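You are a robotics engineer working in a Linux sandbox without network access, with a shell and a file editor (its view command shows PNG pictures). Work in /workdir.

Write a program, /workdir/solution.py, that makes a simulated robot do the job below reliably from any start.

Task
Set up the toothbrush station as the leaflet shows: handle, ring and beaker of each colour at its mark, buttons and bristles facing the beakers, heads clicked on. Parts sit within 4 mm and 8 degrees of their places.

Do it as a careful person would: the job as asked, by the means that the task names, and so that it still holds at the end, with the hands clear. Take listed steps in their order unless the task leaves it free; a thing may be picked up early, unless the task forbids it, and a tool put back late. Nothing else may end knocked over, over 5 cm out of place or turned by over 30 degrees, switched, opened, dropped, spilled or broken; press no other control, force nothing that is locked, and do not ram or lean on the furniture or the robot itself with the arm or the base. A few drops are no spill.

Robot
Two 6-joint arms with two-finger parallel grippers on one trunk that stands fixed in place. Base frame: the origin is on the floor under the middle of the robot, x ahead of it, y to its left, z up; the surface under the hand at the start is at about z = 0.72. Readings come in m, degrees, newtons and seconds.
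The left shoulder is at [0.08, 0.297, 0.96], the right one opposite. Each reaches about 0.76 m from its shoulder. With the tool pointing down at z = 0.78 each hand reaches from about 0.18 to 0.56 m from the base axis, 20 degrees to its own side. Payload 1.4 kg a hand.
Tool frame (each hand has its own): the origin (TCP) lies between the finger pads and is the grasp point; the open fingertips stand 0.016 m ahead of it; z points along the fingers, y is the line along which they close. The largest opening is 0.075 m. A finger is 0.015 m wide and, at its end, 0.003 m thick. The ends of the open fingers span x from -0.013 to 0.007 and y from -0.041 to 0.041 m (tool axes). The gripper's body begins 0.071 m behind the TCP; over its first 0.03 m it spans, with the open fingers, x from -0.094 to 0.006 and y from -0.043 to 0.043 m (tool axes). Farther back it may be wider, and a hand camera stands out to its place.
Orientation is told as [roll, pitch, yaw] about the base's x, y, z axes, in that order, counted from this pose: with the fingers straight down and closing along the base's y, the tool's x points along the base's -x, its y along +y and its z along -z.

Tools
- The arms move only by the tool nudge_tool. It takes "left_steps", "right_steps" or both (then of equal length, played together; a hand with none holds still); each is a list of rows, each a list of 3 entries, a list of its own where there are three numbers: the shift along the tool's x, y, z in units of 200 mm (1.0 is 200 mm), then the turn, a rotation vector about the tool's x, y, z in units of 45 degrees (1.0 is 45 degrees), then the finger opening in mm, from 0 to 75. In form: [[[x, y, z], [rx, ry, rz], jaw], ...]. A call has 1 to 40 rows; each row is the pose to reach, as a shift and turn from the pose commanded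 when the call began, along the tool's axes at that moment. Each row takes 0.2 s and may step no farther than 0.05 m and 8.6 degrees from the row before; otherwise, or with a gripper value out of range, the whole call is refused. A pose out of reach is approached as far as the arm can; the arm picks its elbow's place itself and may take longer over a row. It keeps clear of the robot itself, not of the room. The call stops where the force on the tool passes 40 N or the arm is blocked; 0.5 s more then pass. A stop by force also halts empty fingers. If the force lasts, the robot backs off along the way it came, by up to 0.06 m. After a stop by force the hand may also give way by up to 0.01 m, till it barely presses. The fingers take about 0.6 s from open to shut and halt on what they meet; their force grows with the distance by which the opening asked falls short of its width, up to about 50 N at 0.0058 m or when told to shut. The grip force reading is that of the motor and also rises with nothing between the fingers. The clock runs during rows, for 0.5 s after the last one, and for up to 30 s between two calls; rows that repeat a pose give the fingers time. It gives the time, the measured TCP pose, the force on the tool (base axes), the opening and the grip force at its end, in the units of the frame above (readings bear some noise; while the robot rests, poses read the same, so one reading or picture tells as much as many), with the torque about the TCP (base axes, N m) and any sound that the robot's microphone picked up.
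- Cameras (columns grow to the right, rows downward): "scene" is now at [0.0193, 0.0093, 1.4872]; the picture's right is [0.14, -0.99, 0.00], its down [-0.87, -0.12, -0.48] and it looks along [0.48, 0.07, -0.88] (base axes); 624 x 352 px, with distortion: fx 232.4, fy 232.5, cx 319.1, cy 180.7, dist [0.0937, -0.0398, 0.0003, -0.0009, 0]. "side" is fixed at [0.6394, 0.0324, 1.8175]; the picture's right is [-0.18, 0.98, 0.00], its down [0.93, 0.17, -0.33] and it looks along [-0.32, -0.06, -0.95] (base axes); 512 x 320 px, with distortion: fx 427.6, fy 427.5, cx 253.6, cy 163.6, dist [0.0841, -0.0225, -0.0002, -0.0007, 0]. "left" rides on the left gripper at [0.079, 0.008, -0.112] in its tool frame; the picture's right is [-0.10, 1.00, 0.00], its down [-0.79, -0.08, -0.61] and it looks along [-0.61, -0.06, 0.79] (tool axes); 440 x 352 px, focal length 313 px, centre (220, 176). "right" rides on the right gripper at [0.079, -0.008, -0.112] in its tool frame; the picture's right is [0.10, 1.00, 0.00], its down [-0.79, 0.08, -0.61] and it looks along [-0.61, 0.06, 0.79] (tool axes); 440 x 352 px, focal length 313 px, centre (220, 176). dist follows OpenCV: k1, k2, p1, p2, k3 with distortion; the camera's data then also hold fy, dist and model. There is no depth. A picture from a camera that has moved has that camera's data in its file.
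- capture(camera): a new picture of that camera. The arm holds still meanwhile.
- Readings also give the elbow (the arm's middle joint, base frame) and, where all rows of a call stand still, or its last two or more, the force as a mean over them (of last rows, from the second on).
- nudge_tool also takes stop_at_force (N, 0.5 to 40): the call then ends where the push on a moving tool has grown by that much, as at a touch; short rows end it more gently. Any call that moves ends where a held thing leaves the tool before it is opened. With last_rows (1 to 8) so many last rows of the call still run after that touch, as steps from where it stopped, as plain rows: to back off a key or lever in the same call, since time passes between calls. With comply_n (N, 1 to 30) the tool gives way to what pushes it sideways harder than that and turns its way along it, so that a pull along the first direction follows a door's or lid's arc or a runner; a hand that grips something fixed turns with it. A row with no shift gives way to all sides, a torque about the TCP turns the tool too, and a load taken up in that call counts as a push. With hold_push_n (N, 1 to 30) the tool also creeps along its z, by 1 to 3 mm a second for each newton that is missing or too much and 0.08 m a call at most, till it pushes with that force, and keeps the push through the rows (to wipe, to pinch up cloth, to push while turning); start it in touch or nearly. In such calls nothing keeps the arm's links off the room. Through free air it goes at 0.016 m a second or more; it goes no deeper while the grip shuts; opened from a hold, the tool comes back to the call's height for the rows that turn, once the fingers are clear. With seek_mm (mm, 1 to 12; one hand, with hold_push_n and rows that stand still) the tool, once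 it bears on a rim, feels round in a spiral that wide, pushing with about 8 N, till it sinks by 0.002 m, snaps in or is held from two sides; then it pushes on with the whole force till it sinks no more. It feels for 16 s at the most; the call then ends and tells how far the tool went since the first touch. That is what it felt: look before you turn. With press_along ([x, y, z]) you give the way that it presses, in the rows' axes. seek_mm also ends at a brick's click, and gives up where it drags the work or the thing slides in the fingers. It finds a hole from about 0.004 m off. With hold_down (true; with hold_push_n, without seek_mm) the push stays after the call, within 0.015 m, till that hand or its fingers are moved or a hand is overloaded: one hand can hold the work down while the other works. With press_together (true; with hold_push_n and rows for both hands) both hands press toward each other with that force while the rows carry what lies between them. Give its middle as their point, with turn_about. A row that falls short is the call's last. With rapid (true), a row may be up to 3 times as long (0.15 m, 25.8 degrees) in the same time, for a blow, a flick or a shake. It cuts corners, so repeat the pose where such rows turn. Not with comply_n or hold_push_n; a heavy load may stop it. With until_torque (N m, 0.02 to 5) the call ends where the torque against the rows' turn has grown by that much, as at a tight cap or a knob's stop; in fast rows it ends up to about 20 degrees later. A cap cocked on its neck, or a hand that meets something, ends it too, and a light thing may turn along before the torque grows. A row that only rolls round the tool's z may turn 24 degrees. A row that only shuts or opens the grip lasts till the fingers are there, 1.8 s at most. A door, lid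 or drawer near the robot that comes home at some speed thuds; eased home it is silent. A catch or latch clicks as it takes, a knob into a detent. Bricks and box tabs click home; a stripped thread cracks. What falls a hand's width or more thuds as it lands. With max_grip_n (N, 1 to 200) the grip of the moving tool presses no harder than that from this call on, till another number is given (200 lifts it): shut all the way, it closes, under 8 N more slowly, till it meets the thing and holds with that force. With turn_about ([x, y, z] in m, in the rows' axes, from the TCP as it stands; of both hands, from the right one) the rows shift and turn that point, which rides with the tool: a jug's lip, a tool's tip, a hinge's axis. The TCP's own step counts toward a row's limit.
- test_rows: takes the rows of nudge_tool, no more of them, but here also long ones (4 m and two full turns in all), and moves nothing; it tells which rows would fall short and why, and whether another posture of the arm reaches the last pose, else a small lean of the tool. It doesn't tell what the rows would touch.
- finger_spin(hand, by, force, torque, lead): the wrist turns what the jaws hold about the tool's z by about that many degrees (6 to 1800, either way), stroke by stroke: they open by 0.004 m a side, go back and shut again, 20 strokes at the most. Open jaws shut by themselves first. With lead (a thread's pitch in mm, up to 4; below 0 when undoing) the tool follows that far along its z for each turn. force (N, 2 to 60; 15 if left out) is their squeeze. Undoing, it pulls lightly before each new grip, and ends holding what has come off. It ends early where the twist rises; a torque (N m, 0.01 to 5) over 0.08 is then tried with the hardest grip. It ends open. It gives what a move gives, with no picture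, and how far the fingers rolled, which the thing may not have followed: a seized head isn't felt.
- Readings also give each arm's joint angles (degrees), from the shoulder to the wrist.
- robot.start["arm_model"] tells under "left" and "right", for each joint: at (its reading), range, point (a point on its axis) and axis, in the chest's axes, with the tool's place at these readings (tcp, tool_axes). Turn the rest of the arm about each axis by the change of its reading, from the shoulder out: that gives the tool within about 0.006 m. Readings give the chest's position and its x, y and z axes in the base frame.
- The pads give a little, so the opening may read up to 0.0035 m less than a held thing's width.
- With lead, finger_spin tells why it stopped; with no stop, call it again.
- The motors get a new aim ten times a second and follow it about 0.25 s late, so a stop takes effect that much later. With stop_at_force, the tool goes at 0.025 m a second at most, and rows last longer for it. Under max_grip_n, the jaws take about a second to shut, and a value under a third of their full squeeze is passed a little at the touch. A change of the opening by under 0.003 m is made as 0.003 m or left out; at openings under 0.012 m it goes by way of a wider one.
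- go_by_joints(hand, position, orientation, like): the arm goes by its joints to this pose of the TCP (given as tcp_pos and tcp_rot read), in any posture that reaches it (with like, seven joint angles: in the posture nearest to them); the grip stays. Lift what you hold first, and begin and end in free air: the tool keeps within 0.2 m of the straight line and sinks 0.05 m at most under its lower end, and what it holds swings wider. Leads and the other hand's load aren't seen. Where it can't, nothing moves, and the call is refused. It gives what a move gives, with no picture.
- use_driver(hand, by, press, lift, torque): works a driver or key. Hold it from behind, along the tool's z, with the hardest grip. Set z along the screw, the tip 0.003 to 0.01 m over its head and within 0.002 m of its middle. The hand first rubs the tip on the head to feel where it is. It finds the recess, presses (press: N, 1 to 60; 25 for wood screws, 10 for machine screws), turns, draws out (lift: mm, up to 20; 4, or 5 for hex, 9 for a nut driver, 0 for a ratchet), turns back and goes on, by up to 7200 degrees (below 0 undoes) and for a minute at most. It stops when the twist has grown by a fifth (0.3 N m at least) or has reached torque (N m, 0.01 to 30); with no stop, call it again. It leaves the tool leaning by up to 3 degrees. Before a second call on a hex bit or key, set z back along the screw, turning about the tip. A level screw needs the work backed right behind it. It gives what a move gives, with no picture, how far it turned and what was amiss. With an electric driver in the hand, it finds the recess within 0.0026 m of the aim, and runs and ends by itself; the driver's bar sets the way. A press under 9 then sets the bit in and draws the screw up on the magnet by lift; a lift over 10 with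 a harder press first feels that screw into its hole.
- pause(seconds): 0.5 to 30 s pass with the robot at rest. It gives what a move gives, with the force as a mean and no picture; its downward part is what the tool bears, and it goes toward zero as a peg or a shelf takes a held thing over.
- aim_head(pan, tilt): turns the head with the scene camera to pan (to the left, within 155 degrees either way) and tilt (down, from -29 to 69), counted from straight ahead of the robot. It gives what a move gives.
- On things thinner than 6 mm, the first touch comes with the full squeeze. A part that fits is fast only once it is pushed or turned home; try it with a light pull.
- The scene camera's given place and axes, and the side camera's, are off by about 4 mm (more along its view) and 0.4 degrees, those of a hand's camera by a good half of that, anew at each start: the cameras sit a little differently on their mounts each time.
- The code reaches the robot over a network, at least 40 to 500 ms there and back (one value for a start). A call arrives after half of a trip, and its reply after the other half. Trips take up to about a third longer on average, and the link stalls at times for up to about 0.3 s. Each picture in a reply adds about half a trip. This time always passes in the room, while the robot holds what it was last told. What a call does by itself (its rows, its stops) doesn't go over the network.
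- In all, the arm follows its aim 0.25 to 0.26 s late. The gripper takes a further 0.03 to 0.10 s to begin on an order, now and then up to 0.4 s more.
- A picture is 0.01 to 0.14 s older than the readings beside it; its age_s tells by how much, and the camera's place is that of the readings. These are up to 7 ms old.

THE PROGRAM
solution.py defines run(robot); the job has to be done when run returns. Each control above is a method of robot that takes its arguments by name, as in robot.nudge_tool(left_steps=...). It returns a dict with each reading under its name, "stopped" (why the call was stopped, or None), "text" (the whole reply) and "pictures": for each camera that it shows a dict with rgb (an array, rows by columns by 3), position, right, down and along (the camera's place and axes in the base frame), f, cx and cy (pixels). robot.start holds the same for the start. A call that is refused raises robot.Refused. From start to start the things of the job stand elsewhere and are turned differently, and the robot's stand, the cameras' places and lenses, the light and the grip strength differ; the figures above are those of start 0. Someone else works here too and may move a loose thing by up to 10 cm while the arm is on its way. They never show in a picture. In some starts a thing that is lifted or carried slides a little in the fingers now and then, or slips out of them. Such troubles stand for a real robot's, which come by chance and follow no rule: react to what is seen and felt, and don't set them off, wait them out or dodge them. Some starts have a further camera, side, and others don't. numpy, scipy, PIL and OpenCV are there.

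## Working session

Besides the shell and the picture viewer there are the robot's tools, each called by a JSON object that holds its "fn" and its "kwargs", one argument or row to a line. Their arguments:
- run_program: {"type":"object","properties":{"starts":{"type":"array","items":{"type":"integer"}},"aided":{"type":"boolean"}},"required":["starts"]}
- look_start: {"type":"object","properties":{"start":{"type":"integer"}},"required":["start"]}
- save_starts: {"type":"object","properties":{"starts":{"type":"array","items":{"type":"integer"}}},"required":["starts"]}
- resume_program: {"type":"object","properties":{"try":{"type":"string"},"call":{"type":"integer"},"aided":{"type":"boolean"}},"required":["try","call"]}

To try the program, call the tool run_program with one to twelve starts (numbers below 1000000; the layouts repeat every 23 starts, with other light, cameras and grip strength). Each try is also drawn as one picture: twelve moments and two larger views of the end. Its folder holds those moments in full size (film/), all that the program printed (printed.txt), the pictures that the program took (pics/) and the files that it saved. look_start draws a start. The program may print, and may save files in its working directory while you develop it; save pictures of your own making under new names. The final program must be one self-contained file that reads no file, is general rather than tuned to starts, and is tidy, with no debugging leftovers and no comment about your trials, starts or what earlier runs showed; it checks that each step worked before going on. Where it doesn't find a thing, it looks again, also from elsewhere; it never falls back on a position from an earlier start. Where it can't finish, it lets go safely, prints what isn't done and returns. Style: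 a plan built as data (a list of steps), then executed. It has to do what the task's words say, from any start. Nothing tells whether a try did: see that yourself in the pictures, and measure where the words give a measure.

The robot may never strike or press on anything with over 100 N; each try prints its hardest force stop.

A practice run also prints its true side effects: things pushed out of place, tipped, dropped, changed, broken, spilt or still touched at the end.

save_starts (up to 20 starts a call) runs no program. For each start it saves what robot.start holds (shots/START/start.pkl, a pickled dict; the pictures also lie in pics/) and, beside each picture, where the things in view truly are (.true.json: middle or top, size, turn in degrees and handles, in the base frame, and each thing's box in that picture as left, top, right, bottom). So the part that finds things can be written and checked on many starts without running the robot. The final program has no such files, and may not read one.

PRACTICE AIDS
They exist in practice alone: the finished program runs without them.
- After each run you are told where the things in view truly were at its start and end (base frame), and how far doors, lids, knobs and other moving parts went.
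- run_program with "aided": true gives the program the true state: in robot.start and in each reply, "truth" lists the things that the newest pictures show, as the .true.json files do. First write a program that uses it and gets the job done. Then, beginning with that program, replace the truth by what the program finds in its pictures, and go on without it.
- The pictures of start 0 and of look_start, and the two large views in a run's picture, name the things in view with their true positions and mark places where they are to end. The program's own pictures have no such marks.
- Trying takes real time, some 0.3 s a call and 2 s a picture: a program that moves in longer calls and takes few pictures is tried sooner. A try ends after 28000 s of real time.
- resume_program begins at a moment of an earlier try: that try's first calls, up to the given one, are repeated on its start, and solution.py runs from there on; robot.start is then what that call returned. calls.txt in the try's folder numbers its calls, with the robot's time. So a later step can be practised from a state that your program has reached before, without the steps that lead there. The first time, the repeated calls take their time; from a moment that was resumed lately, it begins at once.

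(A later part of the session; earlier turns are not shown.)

```bash
cd /workdir; wc -l src/*.py; cat src/a_geometry.py src/b_shapes.py
```

```text
  172 src/a_geometry.py
  186 src/b_shapes.py
  162 src/c_belief.py
  318 src/d_vision.py
  268 src/e_arm.py
  257 src/f_cell.py
  326 src/g_work.py
  137 src/h_base.py
  121 src/i_plan.py
 1947 total
"""Sets up the toothbrush station with two soft arms.

The arms' readings are several degrees and millimetres off, so the program keeps one Kalman
filter over the arms' errors and the poses of all parts, and feeds it with the outlines that the
two hand cameras see. One hand carries a part while the other watches it from the side.

Lengths are in mm. Poses are 4 x 4 matrices. A small motion is a rotation vector (radians)
followed by a shift. A part's frame has its origin at its foot, z up and -y to its front.
"""
import collections
import contextlib
import copy
import itertools

import cv2
import numpy as np
from scipy.ndimage import median_filter
from scipy.spatial import ConvexHull
from scipy.spatial.distance import cdist
from scipy.spatial.transform import Rotation

TABLE = 720.
DEG = np.pi / 180
UP = np.array([0., 0., 1.])


# ---------------------------------------------------------------------------- geometry

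def unit(vectors):
    return vectors / (np.linalg.norm(vectors, axis=-1, keepdims=True) + 1e-12)


def dot(a, b):
    return (a * b).sum(-1)


def wrap(degrees):
    return (degrees + 180) % 360 - 180


def ramp(value, low, high):
    return np.clip((value - low) / (high - low), 0, 1)


def grid(*ranges):
    """All combinations of the given values, one in each row."""
    return np.stack(np.meshgrid(*ranges, indexing='ij'), -1).reshape(-1, len(ranges)).astype(float)


def frame(position=(0, 0, 0), axes=np.eye(3)):
    position, axes = np.asarray(position, float), np.asarray(axes, float)
    pose = np.zeros(np.broadcast_shapes(position.shape[:-1], axes.shape[:-2]) + (4, 4))
    pose[..., :3, :3], pose[..., :3, 3], pose[..., 3, 3] = axes, position, 1
    return pose


def shift(x=0., y=0., z=0.):
    return frame(np.stack(np.broadcast_arrays(x, y, z), -1))


def rotation(vectors):
    vectors = np.asarray(vectors, float)
    matrices = Rotation.from_rotvec(vectors.reshape(-1, 3)).as_matrix()
    return matrices.reshape(vectors.shape[:-1] + (3, 3))


def turn(degrees, axis=UP):
    return frame(axes=rotation(np.asarray(degrees, float)[..., None] * DEG * np.asarray(axis)))


def motion(small):
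    return frame(small[..., 3:], rotation(small[..., :3]))


def inverse(pose):
    axes = np.swapaxes(pose[..., :3, :3], -1, -2)
    return frame(-(axes @ pose[..., :3, 3:])[..., 0], axes)


def between(start, end):
    """The small motion, in the axes of start, that leads to end."""
    pose = inverse(start) @ end
    return np.r_[Rotation.from_matrix(pose[:3, :3]).as_rotvec(), pose[:3, 3]]


def carry(pose, points):
    return points @ np.swapaxes(pose[..., :3, :3], -1, -2) + pose[..., None, :3, 3]


def adjoint(pose):
    """Turns a small motion in the axes of pose into a twist in the outer axes."""
    axes = pose[:3, :3]
    return np.block([[axes, np.zeros((3, 3))], [np.cross(pose[:3, 3], axes.T).T, axes]])


def heading(pose):
    return np.degrees(np.arctan2(pose[..., 1, 0], pose[..., 0, 0]))


def lean(pose):
    return np.degrees(np.arccos(np.clip(pose[..., 2, 2], -1, 1)))


def upright(pose):
    return frame(pose[:3, 3]) @ turn(heading(pose))


def sigmas(tilt, yaw, flat, height):
    """Standard deviations of a small motion, from degrees and mm."""
    return np.array([tilt * DEG, tilt * DEG, yaw * DEG, flat, flat, height])


# ---------------------------------------------------------------------------- arm kinematics

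FINGERS_DOWN = frame(axes=np.diag([-1., 1., -1.]))
SHOULDER = np.array([60., 300., 960.])
SHOULDER_OFFSET, UPPER_ARM, FOREARM, WRIST_LINK, ELBOW_ZERO = 20., 264., 252.2, 74.2, 13.77
WRIST_IN_TOOL = np.array([[-43.8, 0., -166.2]])
JOINT_RANGES = np.array([[-148, 148], [-88, 118], [ELBOW_ZERO + 10, 175], [-88, 88], [15, 165],
                         [-118, 118]])


def hand_pose(position, yaw, tilt):
    """The tool with its fingers tilted from straight down toward the direction yaw."""
    return frame(position) @ turn(yaw) @ turn(tilt, (0, -1, 0)) @ FINGERS_DOWN


def solve_arm(side, tool):
    """Joint angles, points on the joints' axes and those axes; side is 1 left and -1 right."""
    root = SHOULDER * [1, side, 1]
    wrist = carry(tool, WRIST_IN_TOOL)[..., 0, :]
    out = unit((wrist - root) * [1, 1, 0])
    across = np.cross(UP, out)
    fingers, back = tool[..., :3, 2], -tool[..., :3, 0]
    aside = dot(fingers, across)
    link = unit(fingers - aside[..., None] * across)
    shoulder, knuckle = root + SHOULDER_OFFSET * out, wrist - WRIST_LINK * link
    far, high = dot(knuckle - shoulder, out), (knuckle - shoulder)[..., 2]
    cosine = (far ** 2 + high ** 2 - UPPER_ARM ** 2 - FOREARM ** 2) / (2 * UPPER_ARM * FOREARM)
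    bend = np.arccos(np.clip(cosine, -1, 1)) - np.maximum(cosine - 1, 0) * 2
    pitch = np.arctan2(far, high) - np.arctan2(FOREARM * np.sin(bend),
                                               UPPER_ARM + FOREARM * np.cos(bend))
    total = np.arctan2(dot(link, out), link[..., 2]) % (2 * np.pi)
    hinge = np.cross(link, across)
    roll = np.arctan2(dot(np.cross(back, hinge), fingers), dot(hinge, back))
    elbow = shoulder + UPPER_ARM * (np.sin(pitch)[..., None] * out + np.cos(pitch)[..., None] * UP)
    angles = np.degrees(np.stack([-side * np.arctan2(out[..., 1], out[..., 0]), pitch, bend,
                                  total - pitch - bend, side * np.arcsin(aside), side * roll], -1))
    angles += [0, 0, ELBOW_ZERO, -ELBOW_ZERO, 90, 0]
    points = np.stack(np.broadcast_arrays(root, shoulder, elbow, knuckle, wrist, wrist), -2)
    axes = np.stack(np.broadcast_arrays(-side * UP, across, across, across, side * hinge,
                                        -side * fingers), -2)
    return angles, points, axes


def joint_slack(side, tool):
    """Degrees left to the nearest joint limit; below zero the pose is out of reach."""
    angles = solve_arm(side, tool)[0]
    return np.minimum(angles - JOINT_RANGES[:, 0], JOINT_RANGES[:, 1] - angles).min(-1)


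def gravity_torques(tool, points, axes):
    """Rough torques (N m) of the arm's own weight about its joints."""
    centres = [points[..., 1:3, :].mean(-2), points[..., 2:4, :].mean(-2), points[..., 4, :],
               carry(tool, np.array([[-40., 0., -90.]]))[..., 0, :]]
    torques = np.zeros(points.shape[:-1])
    for first_beyond, centre, mass in zip((2, 3, 4, 6), centres, (.9, 1., .5, .7)):
        moment = dot(np.cross(centre[..., None, :] - points, -9.8e-3 * mass * UP), axes)
        torques[..., :first_beyond] += moment[..., :first_beyond]
    return torques


# ---------------------------------------------------------------------------- shapes

class Solid:
    """A convex piece of one colour; one with a window shows only through that other piece."""

    def __init__(self, colour, points, window=None):
        self.colour, self.window = colour, window
        self.points = points = np.asarray(points, float)
        hull = ConvexHull(points)
        self.planes = np.unique(hull.equations.round(5), axis=0)
        self.low, self.high = points.min(0), points.max(0)
        self.centre = (self.low + self.high) / 2
        self.radius = np.linalg.norm(points - self.centre, axis=1).max()
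        self.inner = points.mean(0)
        face, corner = np.nonzero(hull.neighbors > np.arange(len(hull.neighbors))[:, None])
        normals = hull.equations[np.c_[face, hull.neighbors[face, corner]], :3]
        ends = points[hull.simplices[face[:, None], (corner[:, None] + [1, 2]) % 3]]
        sharp = dot(normals[:, 0], normals[:, 1]) < .9999
        self.edges, self.edge_normals = ends[sharp], normals[sharp]

    def distance(self, points):
        """At most the distance to the surface; below zero inside."""
        return (points @ self.planes[:, :3].T + self.planes[:, 3]).max(-1)

    def entry(self, eye, rays):
        """How far along each ray the piece begins; infinite where the ray misses it."""
        slopes = rays @ self.planes[:, :3].T
        crossings = -(self.planes[:, :3] @ eye + self.planes[:, 3]) / (slopes + 1e-12)
        enter = np.where(slopes < 0, crossings, -np.inf).max(1)
        leave = np.where(slopes < 0, np.inf, crossings).min(1)
        return np.where((enter < leave) & (enter > 0), enter, np.inf)


def spread_along(edges, counts):
    """Evenly spaced points on line segments, and the segment of each."""
    owner = np.repeat(np.arange(len(edges)), counts)
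    share = (np.arange(len(owner)) - (np.cumsum(counts) - counts)[owner] + .5) / counts[owner]
    return edges[owner, 0] + share[:, None] * (edges[owner, 1] - edges[owner, 0]), owner


class Shape:
    """A rigid set of convex pieces, with a cloud of surface points for clearance checks."""

    def __init__(self, solids, grain=5.):
        self.solids = solids
        edges = np.concatenate([solid.edges for solid in solids])
        lengths = np.linalg.norm(edges[:, 1] - edges[:, 0], axis=1)
        cloud = np.r_[edges[:, 0], spread_along(edges, np.ceil(lengths / 3).astype(int))[0]]
        self.cloud = cloud[np.unique(np.round(cloud / grain), axis=0, return_index=True)[1]]
        self.corners = np.concatenate([solid.points for solid in solids])
        self.low, self.high = self.corners.min(0), self.corners.max(0)
        self.centre = (self.low + self.high) / 2


def lathe(levels, x=0., y=0.):
    """Corner points of a round body, from (height, radius) pairs."""
    angles = (np.arange(32) + .5) * np.pi / 16
    return np.array([(x + r * np.cos(a), y + r * np.sin(a), z) for z, r in levels for a in angles])


def box(xs, ys, zs):
    return grid(xs, ys, zs)


def bevelled(levels):
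    """Corner points of a bar with cut corners, from (height, half width, half depth, cut)."""
    return np.array([(sx * (a - dx), sy * (b - dy), z) for z, a, b, cut in levels
                     for sx, sy in grid((-1, 1), (-1, 1)) for dx, dy in ((cut, 0), (0, cut))])


BRUSH_COLOURS = ('blue', 'pink', 'green', 'yellow')
MARK_X = dict(zip(BRUSH_COLOURS, (-111., -37., 37., 111.)), mint=-74., sand=0., orange=74.)
POCKET_Y, RECESS_Y, BLOCK_FRONT = 40., -28., 18.
BASE_HALF = np.array([148., 62.])
PLATE_TOP, BLOCK_TOP, SEAT_Z = 16., 34., 10.
SHOULDER_Z, COLLAR_TOP, SHAFT_TOP = 115.5, 124.5, 143.
RING_HEIGHT = 8.
TRAY_HALF, TRAY_FLOOR, LIP_TOP, LIP_WIDTH, RACK_TOP = (131., 146.), 5., 10.3, 2.5, 27.
RACK_Y, RACK_HALF = (90., 98.), (116., 105.)


def base_shape():
    xs = (-BASE_HALF[0], BASE_HALF[0])
    solids = [Solid('white', box(xs, (-BASE_HALF[1], BASE_HALF[1]), (2.5, PLATE_TOP))),
              Solid('white', box(xs, (BLOCK_FRONT, BASE_HALF[1]), (PLATE_TOP, BLOCK_TOP)))]
    film = (BLOCK_TOP - .1, BLOCK_TOP + .05)
    for colour, x in MARK_X.items():
        if colour not in BRUSH_COLOURS:
            solids.append(Solid('hole', lathe([(z, 13.5) for z in film], x, POCKET_Y)))
            continue
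        recess = Solid('hole', lathe([(PLATE_TOP - .1, 25), (PLATE_TOP + .05, 25)], x, RECESS_Y))
        solids += [recess,
                   Solid(colour, lathe([(SEAT_Z, 20), (SEAT_Z + .1, 20)], x, RECESS_Y), recess),
                   Solid(colour, box((x - 12, x + 12), (20.3, 27.3), film)),
                   Solid('hole', box((x - 12.35, x + 12.35), (POCKET_Y - 10.3, POCKET_Y + 10.3), film))]
    return Shape(solids)


def tray_shape(hand):
    """The left tray (0) has a rack, a row of pegs and a row of studs; the right one a rack."""
    (x, y), lip = TRAY_HALF, (0, LIP_TOP)
    solids = [Solid('tray', box((LIP_WIDTH - x, x - LIP_WIDTH), (LIP_WIDTH - y, y - LIP_WIDTH),
                                (0, TRAY_FLOOR))),
              Solid('tray', box((-RACK_HALF[hand], RACK_HALF[hand]),
                                (RACK_Y[hand] - 20, RACK_Y[hand] + 20), (TRAY_FLOOR, RACK_TOP)))]
    for side in (-1, 1):
        solids += [Solid('tray', box((side * x, side * (x - LIP_WIDTH)), (3 - y, y - 3), lip)),
                   Solid('tray', box((3 - x, x - 3), (side * y, side * (y - LIP_WIDTH)), lip))]
    for across in (-93, -31, 31, 93) if hand == 0 else ():
        solids += [Solid(None, lathe([(TRAY_FLOOR, r), (TRAY_FLOOR + h, r)], across, along)[::4])
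                   for along, r, h in ((-90, 4, 4), (-5, 1.6, 14))]
    return Shape(solids, grain=2.)


def handle_shape(colour):
    button = lathe([(9.5, 5.5), (10.7, 5.5)])[:, [0, 2, 1]] * [1, -1, 1] + [0, 0, 83.6]
    return Shape([Solid(colour, bevelled([(0, 10.8, 8.6, 4.4), (1.5, 11.9, 9.7, 5),
                                          (SHOULDER_Z - 2, 11.9, 9.7, 5), (SHOULDER_Z, 10.5, 8.3, 4.5)])),
                  Solid('white', button),
                  Solid('white', lathe([(SHOULDER_Z, 5.4), (COLLAR_TOP, 5.4)])),
                  Solid(None, lathe([(COLLAR_TOP, 2.2), (SHAFT_TOP, 2.2)]))])


def ring_shape(colour):
    return Shape([Solid(colour, lathe([(0, 8.9), (.6, 9.5), (7.4, 9.5), (RING_HEIGHT, 8.9)]))])


def head_shape(_):
    return Shape([Solid('white', lathe([(0, 7.25), (6, 7.4), (14, 7.1), (24, 5.4), (36, 3.15)])),
                  Solid('white', lathe([(36, 3.15), (48.6, 2.9)])),
                  Solid('white', box((-5.2, 5.2), (-2, 2), (48.6, 70))),
                  Solid('white', box((-4.5, 4.5), (-11.8, -2), (49.7, 68)))])


def dispenser_shape(colour):
    return Shape([Solid('white', lathe([(0, 13), (32, 13)])),
                  Solid(colour, lathe([(32, 12.7), (83.5, 12.7)])),
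                  Solid('white', lathe([(83.5, 13), (87.8, 13), (89.8, 10.9)])),
                  Solid('white', lathe([(89.8, 10.9), (106, 10.9), (108, 8.9)]))])


def timer_shape(_):
    return Shape([Solid('cork', lathe([(0, 13), (5.7, 13)])),
                  Solid('sand', lathe([(7.7, 6.8), (14, 8.45), (26, 7.9), (33.5, 2)])),
                  Solid('cork', lathe([(76.3, 13), (81, 13), (82, 12)]))])


def beaker_shape(colour):
    return Shape([Solid(colour, lathe([(0, 22.6), (1, 23.6), (77, 27.3), (78, 26.3)]))])


FINGERTIP = np.array([6.2, 0., 14.4])


def finger_shape(side):
    """A finger in the tool's axes, with its pad at y = 0."""
    tip = [(6.2, 0, 14.4), (6.3, 3.2, 14.4), (-5, 0, 14.6), (-5.25, 1.9, 14.6)]
    kink = [(6.6, .2, -7.5), (4.9, 7.6, -7.5), (-23.8, .3, -7.5), (-25.9, 4.5, -7.5)]
    knee = [(6.8, 3.9, -45), (5.4, 22.4, -45), (-55.9, 2.45, -45), (-56.2, 23.2, -45)]
    root = [(6.6, 24, -53), *box((-72, 9), (4, 24), (-66,))]
    return Shape([Solid(colour, np.array(points) * [1, side, 1]) for colour, points in
                  (('dark', tip + kink), ('dark', kink + knee), (None, knee + root))])


def camera_mount(side):
    along, right = unit(np.array([-.6088, -.060 * side, .791])), np.array([-.098 * side, .9952, 0])
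    down = unit(np.cross(along, right))
    return frame((79.5, 7.8 * side, -112), np.c_[np.cross(down, along), down, along])


def palm_shape(side):
    """The gripper's body, its motor, the camera and its stalk, in the tool's axes."""
    camera = carry(camera_mount(side), box((-15, 15), (-15, 15), (-28, -.5)))
    stalk = np.r_[box((70, 85), (-12, 12), (-145, -125)), box((-15,), (-12, 12), (-150, -130))]
    return Shape([Solid(None, box((-94, 7), (-48, 48), (-101, -67))),
                  Solid(None, lathe([(-200, 34), (-101, 34)], -44)),
                  Solid(None, camera), Solid(None, stalk)])


def trunk_solids():
    """The robot's own cross beam, mast and shoulder posts, with the margin that it keeps."""
    return [Solid(None, box((-50, 168), (-440, 440), (780, 872))),
            *(Solid(None, lathe([(800, 62), (top, 62)], x, y))
              for x, y, top in ((60, 300, 1010), (60, -300, 1010), (0, 0, 1500)))]
```

```bash
cd /workdir; cat src/c_belief.py src/d_vision.py
```

```text
# ---------------------------------------------------------------------------- estimation

def spread(deviations, axes=np.eye(4)):
    """The covariance of a small motion whose deviations are given in other axes."""
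    root = adjoint(axes) * deviations
    return root @ root.T


class Belief:
    """An error-state Kalman filter over the arms' errors and the poses of all bodies."""

    def __init__(self, size=400):
        self.error, self.covariance = np.zeros(size), np.zeros((size, size))
        self.used, self.members = 0, []

    def claim(self, member, deviations):
        slot = slice(self.used, self.used + len(deviations))
        self.used = slot.stop
        self.covariance[slot, slot] = np.diag(np.square(deviations))
        self.members.append(member)
        return slot

    def fuse(self, sensitivity, information, pull):
        """Takes in a measurement of sensitivity @ error, given in information form."""
        cross = self.covariance @ sensitivity.T
        gain = cross @ np.linalg.inv(np.eye(len(pull)) + information @ sensitivity @ cross)
        self.covariance -= gain @ information @ cross.T
        self.covariance = (self.covariance + self.covariance.T) / 2
        change = gain @ pull
        for member in self.members:
            member.correct(change[member.slot])


class Body:
    """A rigid body whose pose is estimated relative to a parent (None is the room)."""

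    sunk = -np.inf

    def __init__(self, belief, parent, local, deviations, shape=None, name=''):
        self.belief, self.parent, self.local, self.shape, self.name = (belief, parent, local,
                                                                       shape, name)
        self.slot = belief.claim(self, deviations)

    @property
    def pose(self):
        return self.parent.pose @ self.local if self.parent else self.local

    def correct(self, change):
        self.local = self.local @ motion(change)

    def sensitivity(self):
        """How the filter's errors move this body, as twists in the room's axes."""
        twists = self.parent.sensitivity() if self.parent else np.zeros((6, len(self.belief.error)))
        twists[:, self.slot] += adjoint(self.pose)
        return twists

    def against(self, other):
        """How the filter's errors move this body relative to another, in its own axes."""
        twists = self.sensitivity() - (other.sensitivity() if other else 0)
        return adjoint(inverse(self.pose)) @ twists

    def doubt(self, other):
        sensitivity = self.against(other)
        return sensitivity @ self.belief.covariance @ sensitivity.T

    def loosen(self, doubt):
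        """Allows for an unknown motion with this covariance."""
        self.belief.covariance[self.slot, self.slot] += doubt

    def attach(self, parent):
        """Lets the body move with another parent from now on."""
        change = np.eye(len(self.belief.error))
        change[self.slot] = self.against(parent)
        self.belief.covariance = change @ self.belief.covariance @ change.T
        self.local = inverse(parent.pose) @ self.pose if parent else self.pose
        self.parent = parent

    def restart(self, parent, local, doubt):
        """Forgets what was known about the body."""
        self.parent, self.local = parent, local
        self.belief.covariance[self.slot], self.belief.covariance[:, self.slot] = 0, 0
        self.loosen(doubt)

    def assume(self, other, pose, deviations):
        """Takes in that the body is at pose; axes with an infinite deviation stay free."""
        information = np.diag(1 / np.square(deviations))
        self.belief.fuse(self.against(other), information, information @ between(self.pose, pose))


class Tool:
    """Where a hand truly is: its reading, bent by joint offsets, sag and the stand's error."""

    OFFSETS, SAG, STAND, PLAY = slice(0, 6), slice(6, 12), slice(12, 18), slice(18, 24)
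    PLAY_SIZE = np.array([.15 * DEG] * 3 + [.7] * 3)
    PLAY_LENGTH = 90.

    def __init__(self, belief, side, reading):
        self.belief, self.side, self.reading, self.parent = belief, side, reading, None
        self.errors = np.zeros(24)
        self.slot = belief.claim(self, np.r_[np.array([1.2, 1.2, 1.2, 2.5, 2.5, 2.5]) * DEG,
                                             np.array([0, .1, .2, 1.2, 1.5, .5]) * DEG,
                                             [1.2 * DEG] * 3, [6.] * 3, self.PLAY_SIZE])
        self.stand = frame(SHOULDER * [1, side, 1])
        self.pose = self.true_pose(reading)

    def true_pose(self, reading):
        _, points, axes = solve_arm(self.side, reading)
        torques = gravity_torques(reading, points, axes)
        bends = self.errors[self.OFFSETS] + self.errors[self.SAG] * torques
        joints = frame(points, rotation(axes * bends[..., None])) @ frame(-points)
        pose = reading @ motion(self.errors[self.PLAY])
        for joint in reversed(range(6)):
            pose = joints[..., joint, :, :] @ pose
        return self.stand @ motion(self.errors[self.STAND]) @ inverse(self.stand) @ pose

    def reading_for(self, pose):
        """The reading at which the hand truly is at pose."""
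        reading = pose
        for _ in range(4):
            reading = reading @ inverse(self.true_pose(reading)) @ pose
        return reading

    def correct(self, change):
        self.errors = self.errors + change
        self.pose = self.true_pose(self.reading)

    def sensitivity(self):
        _, points, axes = solve_arm(self.side, self.reading)
        joints = np.c_[axes, np.cross(points, axes)].T
        twists = np.zeros((6, len(self.belief.error)))
        twists[:, self.slot] = np.c_[joints, joints * gravity_torques(self.reading, points, axes),
                                     adjoint(self.stand), adjoint(self.pose)]
        return twists

    def read(self, reading):
        """Follows a new reading; the part of the error that no model explains fades on the way."""
        way = between(self.reading, reading)
        way = np.linalg.norm(way[3:]) + 200 * np.linalg.norm(way[:3])
        self.reading = reading
        self.fade(np.exp(-way / self.PLAY_LENGTH))

    def fade(self, kept, size=1.):
        play = slice(self.slot.start + self.PLAY.start, self.slot.stop)
        covariance = self.belief.covariance
        covariance[play] *= kept
        covariance[:, play] *= kept
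        covariance[play, play] += np.diag((1 - kept ** 2) * (size * self.PLAY_SIZE) ** 2)
        self.errors[self.PLAY] *= kept
        self.pose = self.true_pose(self.reading)


class Fixture(Body):
    """A body that sits at an exactly known pose on its parent."""

    def __init__(self, belief, parent, local, shape=None, name=''):
        self.belief, self.parent, self.local, self.shape, self.name = (belief, parent, local,
                                                                       shape, name)

    def sensitivity(self):
        return self.parent.sensitivity() if self.parent else np.zeros((6, len(self.belief.error)))


# ---------------------------------------------------------------------------- vision

# hue and its tolerance, the range of saturation, and the range of brightness as a share of white
COLOURS = {
    'blue': (210, 14, .42, 1.1, .12, 2), 'pink': (340, 22, .19, 1.1, .14, 2),
    'green': (137, 28, .21, 1.1, .12, 2), 'yellow': (49, 7, .45, 1.1, .16, 2),
    'mint': (173, 13, .40, 1.1, .14, 2), 'orange': (26, 7, .62, 1.1, .2, 2),
    'sand': (264, 28, .16, 1.1, .14, 2), 'cork': (32, 9, .28, .68, .22, 2),
    'wood': (35, 10, .27, .66, .25, 2), 'white': (0, 999, -.1, .17, .36, 2),
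    'dark': (0, 999, -.1, .45, -.1, .45), 'hole': (0, 999, -.1, .3, -.1, 2),
    'tray': (204, 22, .14, .5, .1, 2),
}
NEUTRAL = ('white', 'dark', 'hole', 'cork')
WHITE = np.array([205., 202., 195.])
LOOK_GAP = 1.6


def likeness(rgb, colour, shade=1., gloss=1.):
    """From 0 to 1, how much white-balanced pixels look like a colour.

    A shade below 1 lets darker pixels pass, and a gloss below 1 paler ones.
    """
    hue, tolerance, pale, vivid, dim, bright = COLOURS[colour]
    tolerance, pale = tolerance / gloss ** .5, pale * gloss if pale > 0 else pale
    hsv = cv2.cvtColor(np.float32(rgb).reshape(-1, 1, 3), cv2.COLOR_RGB2HSV).reshape(rgb.shape)
    tolerance = tolerance * (1 + 1.5 * ramp(hsv[..., 2], .25, .05))
    return (ramp(abs(wrap(hsv[..., 0] - hue)), 1.3 * tolerance, .7 * tolerance)
            * ramp(hsv[..., 1], pale - .05, pale + .05) * ramp(hsv[..., 1], vivid + .05, vivid - .05)
            * ramp(hsv[..., 2] / shade, dim - .05, dim + .05) * ramp(hsv[..., 2], bright + .05, bright - .05))


def pick_pixels(image, pixels, border=cv2.BORDER_CONSTANT):
    flat = np.float32(pixels).reshape(-1, 2)
    padded = np.zeros((-(-len(flat) // 1024) * 1024 + 1024, 2), np.float32)
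    padded[:len(flat)] = flat
    values = cv2.remap(image, padded.reshape(-1, 1024, 2), None, cv2.INTER_LINEAR, borderMode=border)
    return values.reshape((-1,) + image.shape[2:])[:len(flat)].reshape(
        pixels.shape[:-1] + image.shape[2:])


def picture_pose(picture):
    axes = np.array([picture['right'], picture['down'], picture['along']]).T
    return frame(np.array(picture['position']) * 1000, Rotation.from_matrix(axes).as_matrix())


def first_hits(eye, rays, poses):
    """The first piece that each ray meets, its body and its distance; poses maps the bodies."""
    depth = np.full(len(rays), np.inf)
    pieces, owners = np.full(len(rays), None), np.full(len(rays), None)
    for body, pose in poses.items():
        local_eye, local_rays = (eye - pose[:3, 3]) @ pose[:3, :3], rays @ pose[:3, :3]
        for solid in body.shape.solids:
            toward = solid.centre - local_eye
            tangent = toward @ toward - solid.radius ** 2
            near = np.nonzero(local_rays @ toward > (np.sqrt(tangent) if tangent > 0 else -np.inf))[0]
            if len(near) and not solid.window:
                entry = solid.entry(local_eye, local_rays[near])
                nearer = entry < depth[near]
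                hit = near[nearer]
                depth[hit], pieces[hit], owners[hit] = entry[nearer], solid, body
    return pieces, owners, depth


class View:
    """One picture, with the camera body that took it and the bodies that may show in it."""

    def __init__(self, picture, camera, white, bodies):
        rgb = picture['rgb']
        self.focal, self.middle = picture['f'], np.array([picture['cx'], picture['cy']]) - .5
        if 'dist' in picture:
            lens = np.array([[self.focal, 0, self.middle[0]], [0, self.focal, self.middle[1]],
                             [0, 0, 1]])
            rgb = cv2.undistort(rgb, lens, np.array(picture['dist']))
        self.rgb = cv2.GaussianBlur(np.float32(rgb / white), (0, 0), .6)
        self.size = np.array(rgb.shape[1::-1])
        self.camera, self.bodies, self.maps = camera, bodies, {}
        self.open = np.ones(rgb.shape[:2], np.float32)
        for body in bodies:
            if isinstance(body, Fixture) and camera.parent and body.parent is camera.parent:
                for solid in body.shape.solids:
                    self.paint(self.open, body.pose, solid, 0)

    def frozen(self):
        """This view for use after its camera has moved on."""
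        view = copy.copy(self)
        view.camera, view.maps = Fixture(None, None, self.camera.pose), {}
        return view

    def project(self, pose, points):
        seen = carry(inverse(self.camera.pose) @ pose, points)
        return seen[..., :2] / np.maximum(seen[..., 2:], 1) * self.focal + self.middle

    def rays(self, pixels):
        rays = np.c_[(pixels - self.middle) / self.focal, np.ones(len(pixels))]
        return unit(rays) @ self.camera.pose[:3, :3].T

    def within(self, pixels, margin=4):
        return ((pixels > margin) & (pixels < self.size - 1 - margin)).all(-1)

    def cast(self, pixels, body, pose):
        """What each pixel shows, with one body taken to be at the given pose."""
        poses = {**{other: other.pose for other in self.bodies}, body: pose}
        return first_hits(self.camera.pose[:3, 3], self.rays(pixels), poses)

    def contour(self, body, pose, spacing):
        """Points on the pieces' silhouettes, the outward normals there, and their pieces."""
        eye = (inverse(pose) @ self.camera.pose)[:3, 3]
        found = []
        for solid in body.shape.solids:
            facing = dot(solid.edge_normals, (eye - solid.edges[:, 0])[:, None]) > 0
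            edges = solid.edges[facing[:, 0] != facing[:, 1]]
            if solid.colour is None or not len(edges):
                continue
            ends = self.project(pose, edges.reshape(-1, 3)).reshape(-1, 2, 2)
            lengths = np.minimum(np.linalg.norm(ends[:, 1] - ends[:, 0], axis=1), 600) / spacing
            counts = np.diff(np.round(np.r_[0, np.cumsum(lengths)])).astype(int)
            points, owner = spread_along(edges, counts)
            normals = unit(np.cross(edges[:, 1] - edges[:, 0], edges[:, 0] - eye))[owner]
            normals *= np.sign(dot(normals, points - solid.inner))[:, None]
            found.append((points, normals, np.full(len(points), solid)))
        return [np.concatenate(column) for column in zip(*found)]

    def outline(self, body, pose, spacing=3.):
        """The part of the contour that should show in this picture."""
        points, normals, solids = self.contour(body, pose, spacing)
        relative = inverse(self.camera.pose) @ pose
        seen, pixels = carry(relative, points), self.project(pose, points)
        outward = unit((normals @ relative[:3, :3].T)[:, :2])
        keep = np.nonzero(self.within(pixels) & (seen[:, 2] > 30) & (points[:, 2] > body.sunk))[0]
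        probes = np.r_[pixels[keep] - LOOK_GAP * outward[keep], pixels[keep] + LOOK_GAP * outward[keep]]
        pieces, owners, depth = (np.split(a, 2) for a in self.cast(probes, body, pose))
        distance = np.linalg.norm(seen[keep], axis=1)
        shows = np.zeros(len(keep), bool)
        for k, solid in enumerate(solids[keep]):
            inside, outside, own = pieces[0][k], pieces[1][k], owners[1][k] is body
            if solid.window:
                shows[k] = inside is solid.window and outside is solid.window
            elif inside is solid and owners[0][k] is body:
                merges = outside and (outside.colour in (solid.colour, None) if own else
                                      outside.colour == solid.colour not in NEUTRAL)
                shows[k] = not merges and (own or depth[1][k] > distance[k] - 6)
        keep = keep[shows]
        return points[keep], normals[keep], solids[keep], pixels[keep], outward[keep]

    def find_edges(self, solids, pixels, outward, reach, dusk=.15):
        """Per outline point: the best colour step, how sure it is, and if the background blends in.

        Pixels darker than dusk may be of any colour.
        """
        steps = np.arange(-reach - 2.5, reach + 2.6, .5)
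        line = pixels[:, None] + steps[:, None] * outward[:, None]
        aside = outward[:, None, ::-1] * [1, -1]
        profile = sum(pick_pixels(self.rgb, line + k * aside, cv2.BORDER_REPLICATE)
                      for k in (-1, 0, 1)) / 3
        colours = np.array([solid.colour for solid in solids])
        alike, sheen = np.zeros((2,) + profile.shape[:2])
        for colour in set(colours):
            alike[colours == colour] = likeness(profile[colours == colour], colour, .4)
            sheen[colours == colour] = .5 * likeness(profile[colours == colour], colour, .4, .3)
        gloom = ramp(profile.max(-1) / np.reshape(dusk, (-1, 1)), 1, .55) * (colours != 'hole')[:, None]
        alike = np.maximum(alike, .7 * gloom)
        inner, outer = profile[:, :-8], profile[:, 8:]
        change = profile[:, 5:-3] - profile[:, 3:-5]
        tinted = ~np.isin(colours, NEUTRAL)[:, None]
        shading = unit(inner) * dot(change, unit(inner))[..., None]
        strength = np.linalg.norm(change - .75 * tinted[..., None] * shading, axis=-1)
        fitting = np.maximum(alike, sheen)[:, :-8] * (1 - np.where(tinted, .9, .6) * alike[:, 8:])
        holes = colours == 'hole'
        fitting[holes] = (alike[:, 8:] * (change.sum(-1) > 0) * (outer.min(-1) > .4))[holes]
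        crests = (strength[:, 1:-1] >= strength[:, :-2]) & (strength[:, 1:-1] > strength[:, 2:])
        merit = (fitting * strength / (strength + .03))[:, 1:-1] * crests * (strength[:, 1:-1] > .012)
        places = steps[5:-5]
        rows, best = np.arange(len(pixels)), (merit * np.exp(-(places / reach) ** 2)).argmax(1)
        before, at, after = (strength[rows, best + k] for k in range(3))
        offset = places[best] + .25 * np.clip((before - after) / (before - 2 * at + after - 1e-9), -1, 1)
        sure = ramp(merit[rows, best], .03, .35)
        blends = ((alike.min(1) > .5) & ~tinted[:, 0] & ~holes | (gloom[:, :4].mean(1) > .2)) & (sure < .3)
        return pixels + offset[:, None] * outward, sure, blends

    def track(self, body, guess, doubt):
        """Fits the body's outline to the picture, from a small motion guess off its pose.

        Gives the fitted motion, the measurement in information form, the number of outline
        points that should show, and the share of them that lie on an edge.
        """
        home, state = body.pose, np.r_[guess, 0, 0, 0, 0]
        eye = (inverse(home) @ self.camera.pose)[:3, 3]
        size_error = .5 / np.linalg.norm(body.shape.high - body.shape.low)
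        prior = np.zeros((10, 10))
        prior[:6, :6] = np.linalg.inv(doubt)
        prior[6:, 6:] = np.diag(np.array([.25, .1, .1, size_error]) ** -2)
        for reach in (5., 3.5, 2.5, 2.):
            points, normals, solids, pixels, outward = self.outline(body, home @ motion(state[:6]))
            if len(points) < 8:
                return Fit(state[:6], None, None, len(points), 0.)
            shaded = ramp(np.linalg.norm(points - eye, axis=1), 175, 150) * np.isin(
                [solid.colour for solid in solids], NEUTRAL)
            edges, sure, blends = self.find_edges(solids, pixels, outward, reach, .15 + .4 * shaded)
            for _ in range(3):
                pose = home @ motion(state[:6])
                relative = inverse(self.camera.pose) @ pose
                gain = self.focal / carry(relative, points)[:, 2] / np.linalg.norm(
                    (normals @ relative[:3, :3].T)[:, :2], axis=1)
                slopes = np.c_[gain[:, None] * np.c_[np.cross(points, normals), normals],
                               np.ones(len(points)), outward, gain * dot(points, normals)]
                misses = dot(edges - self.project(pose, points), outward) - slopes[:, 6:] @ state[6:]
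                weights = sure / (1 + (misses / (reach / 4)) ** 2) ** 2 / (
                    .6 ** 2 * max(1, len(points) / 150))
                information = slopes.T @ (slopes * weights[:, None])
                pull = slopes.T @ (weights * misses) + information @ state
                state = np.linalg.solve(information + prior, pull)
        count = len(points) - .8 * blends.sum()
        share = np.sum((sure > .3) & (abs(misses) < 1)) / count
        folded = information[:6, 6:] @ np.linalg.inv(information[6:, 6:] + prior[6:, 6:])
        return Fit(state[:6], information[:6, :6] - folded @ information[6:, :6],
                   pull[:6] - folded @ pull[6:], int(count), share)

    def evidence(self, colour, body):
        """A map from -1 to 1 for a colour, zero where the own hand or a known look-alike shows."""
        if (colour, body) not in self.maps:
            evidence = np.float32(2 * likeness(self.rgb, colour) - 1) * self.open
            for other in self.bodies:
                for solid in other.shape.solids if other is not body else ():
                    if solid.colour == colour:
                        self.paint(evidence, other.pose, solid, 0)
            self.maps[colour, body] = cv2.GaussianBlur(evidence, (0, 0), .8)
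        return self.maps[colour, body]

    def paint(self, image, pose, solid, value):
        if (carry(inverse(self.camera.pose) @ pose, solid.points)[:, 2] > 15).all():
            corners = np.int32(np.clip(self.project(pose, solid.points), -4000, 4000).round())
            cv2.fillConvexPoly(image, cv2.convexHull(corners), value)

    def scores(self, body, pose, candidates, occluded=True):
        """How well the colours just inside and outside the outline agree at poses near pose."""
        bodies, self.bodies = self.bodies, self.bodies if occluded else []
        points, normals, solids, _, _ = self.outline(body, pose, 2.)
        self.bodies = bodies
        useful = np.nonzero([solid.colour != 'hole' for solid in solids])[0]
        useful = useful[::max(1, len(useful) // 60)]
        total = np.zeros(len(candidates))
        colours = np.array([solid.colour for solid in solids[useful]])
        for colour in set(colours):
            these = useful[colours == colour]
            distance = np.linalg.norm(carry(pose, points[these]) - self.camera.pose[:3, 3], axis=1)
            gap = normals[these] * np.clip(2.2 * distance / self.focal, 1.5, 4)[:, None]
            inside, outside = (pick_pixels(self.evidence(colour, body),
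                                           self.project(candidates, points[these] + sign * gap))
                               for sign in (-1, 1))
            total += np.minimum(inside, (inside - outside) / 2).sum(1)
        return total / max(len(useful), 10)

    def search(self, body, doubt, rounds=3):
        """The small motion, drawn from the doubt, at which the body's colours agree best."""
        random = np.random.default_rng(0)
        root, home = np.linalg.cholesky(doubt), body.pose
        draws = random.normal(size=(2500, 6)) * 1.4
        for size in .35 * .45 ** np.arange(rounds):
            merit = self.scores(body, home, home @ motion(draws @ root.T))
            merit -= .004 * dot(draws, draws)
            best = draws[np.argsort(-merit)[:12]]
            draws = np.r_[best, np.repeat(best, 50, 0) + random.normal(size=(600, 6)) * size]
        return root @ best[0]

    def promise(self, body, poses):
        """A quick test of many poses: the colour shows within the pieces, and not around them."""
        keys = [solid for solid in body.shape.solids if solid.colour not in (*NEUTRAL, None)]
        keys = keys or [solid for solid in body.shape.solids if solid.colour == 'white'][:1]
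        keys = [solid for solid in keys if solid.radius > .8 * max(key.radius for key in keys)]
        merit = np.zeros(len(poses))
        for solid in keys:
            radius, _, height = (solid.high - solid.low) / 2
            centres = carry(poses, solid.centre[None])
            away = unit((centres - self.camera.pose[:3, 3]) * [1, 1, 0])
            axes = np.concatenate([np.cross(away, UP), away, UP + 0 * away], 1)
            within, beyond = min(.62 * radius, 6.5), 1.25 * radius + 3
            levels = np.linspace(max(-.6 * height, body.sunk + 3 - solid.centre[2]), .7 * height, 3)
            probes = (grid((-within, within), (-.55 * within,), levels),
                      grid((-beyond, beyond), (0,), levels),
                      np.array([(0, beyond, height + 2), (0, -beyond, -height - 2)]))
            inside, beside, ends = (
                pick_pixels(self.evidence(solid.colour, body),
                            self.project(np.eye(4), centres + offsets @ axes)) for offsets in probes)
            inside, beside = inside.mean(1), beside.mean(1)
            merit += np.minimum(inside, (inside - beside) / 2) - .4 * np.maximum(ends, 0).sum(1)
        return merit / len(keys)

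    def balance(self, base, pose):
        """Makes the bare top of the base white; gives the factor, or None if too little shows."""
        points = grid(np.linspace(-140, 140, 29), (-57, 4, 10, 56), (PLATE_TOP,))
        points[points[:, 1] > BLOCK_FRONT, 2] = BLOCK_TOP
        pixels = self.project(pose, points)
        pixels = pixels[self.within(pixels)]
        bare = [owner is base and piece.colour == 'white'
                for piece, owner, _ in zip(*self.cast(pixels, base, pose))]
        if sum(bare) < 15:
            return None
        colours = pick_pixels(self.rgb, pixels[bare])
        white = np.median(colours[colours.min(1) >= np.median(colours.min(1))], 0)
        self.rgb, self.maps = self.rgb / white, {}
        return white


def peaks(poses, merit, most):
    """The best few poses that lie apart from each other, with their merits."""
    merit, found = merit.copy(), []
    while len(found) < most and merit.max(initial=0) > .12:
        found.append((poses[merit.argmax()], merit.max()))
        merit[np.linalg.norm(poses[:, :3] - found[-1][0][:3], axis=1) @ [40, 40, 40, 1] < 25] = -1
    return found


class Fit:
    def __init__(self, small, information, pull, count, share):
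        self.small, self.information, self.pull = small, information, pull
        self.count, self.share = count, share
```

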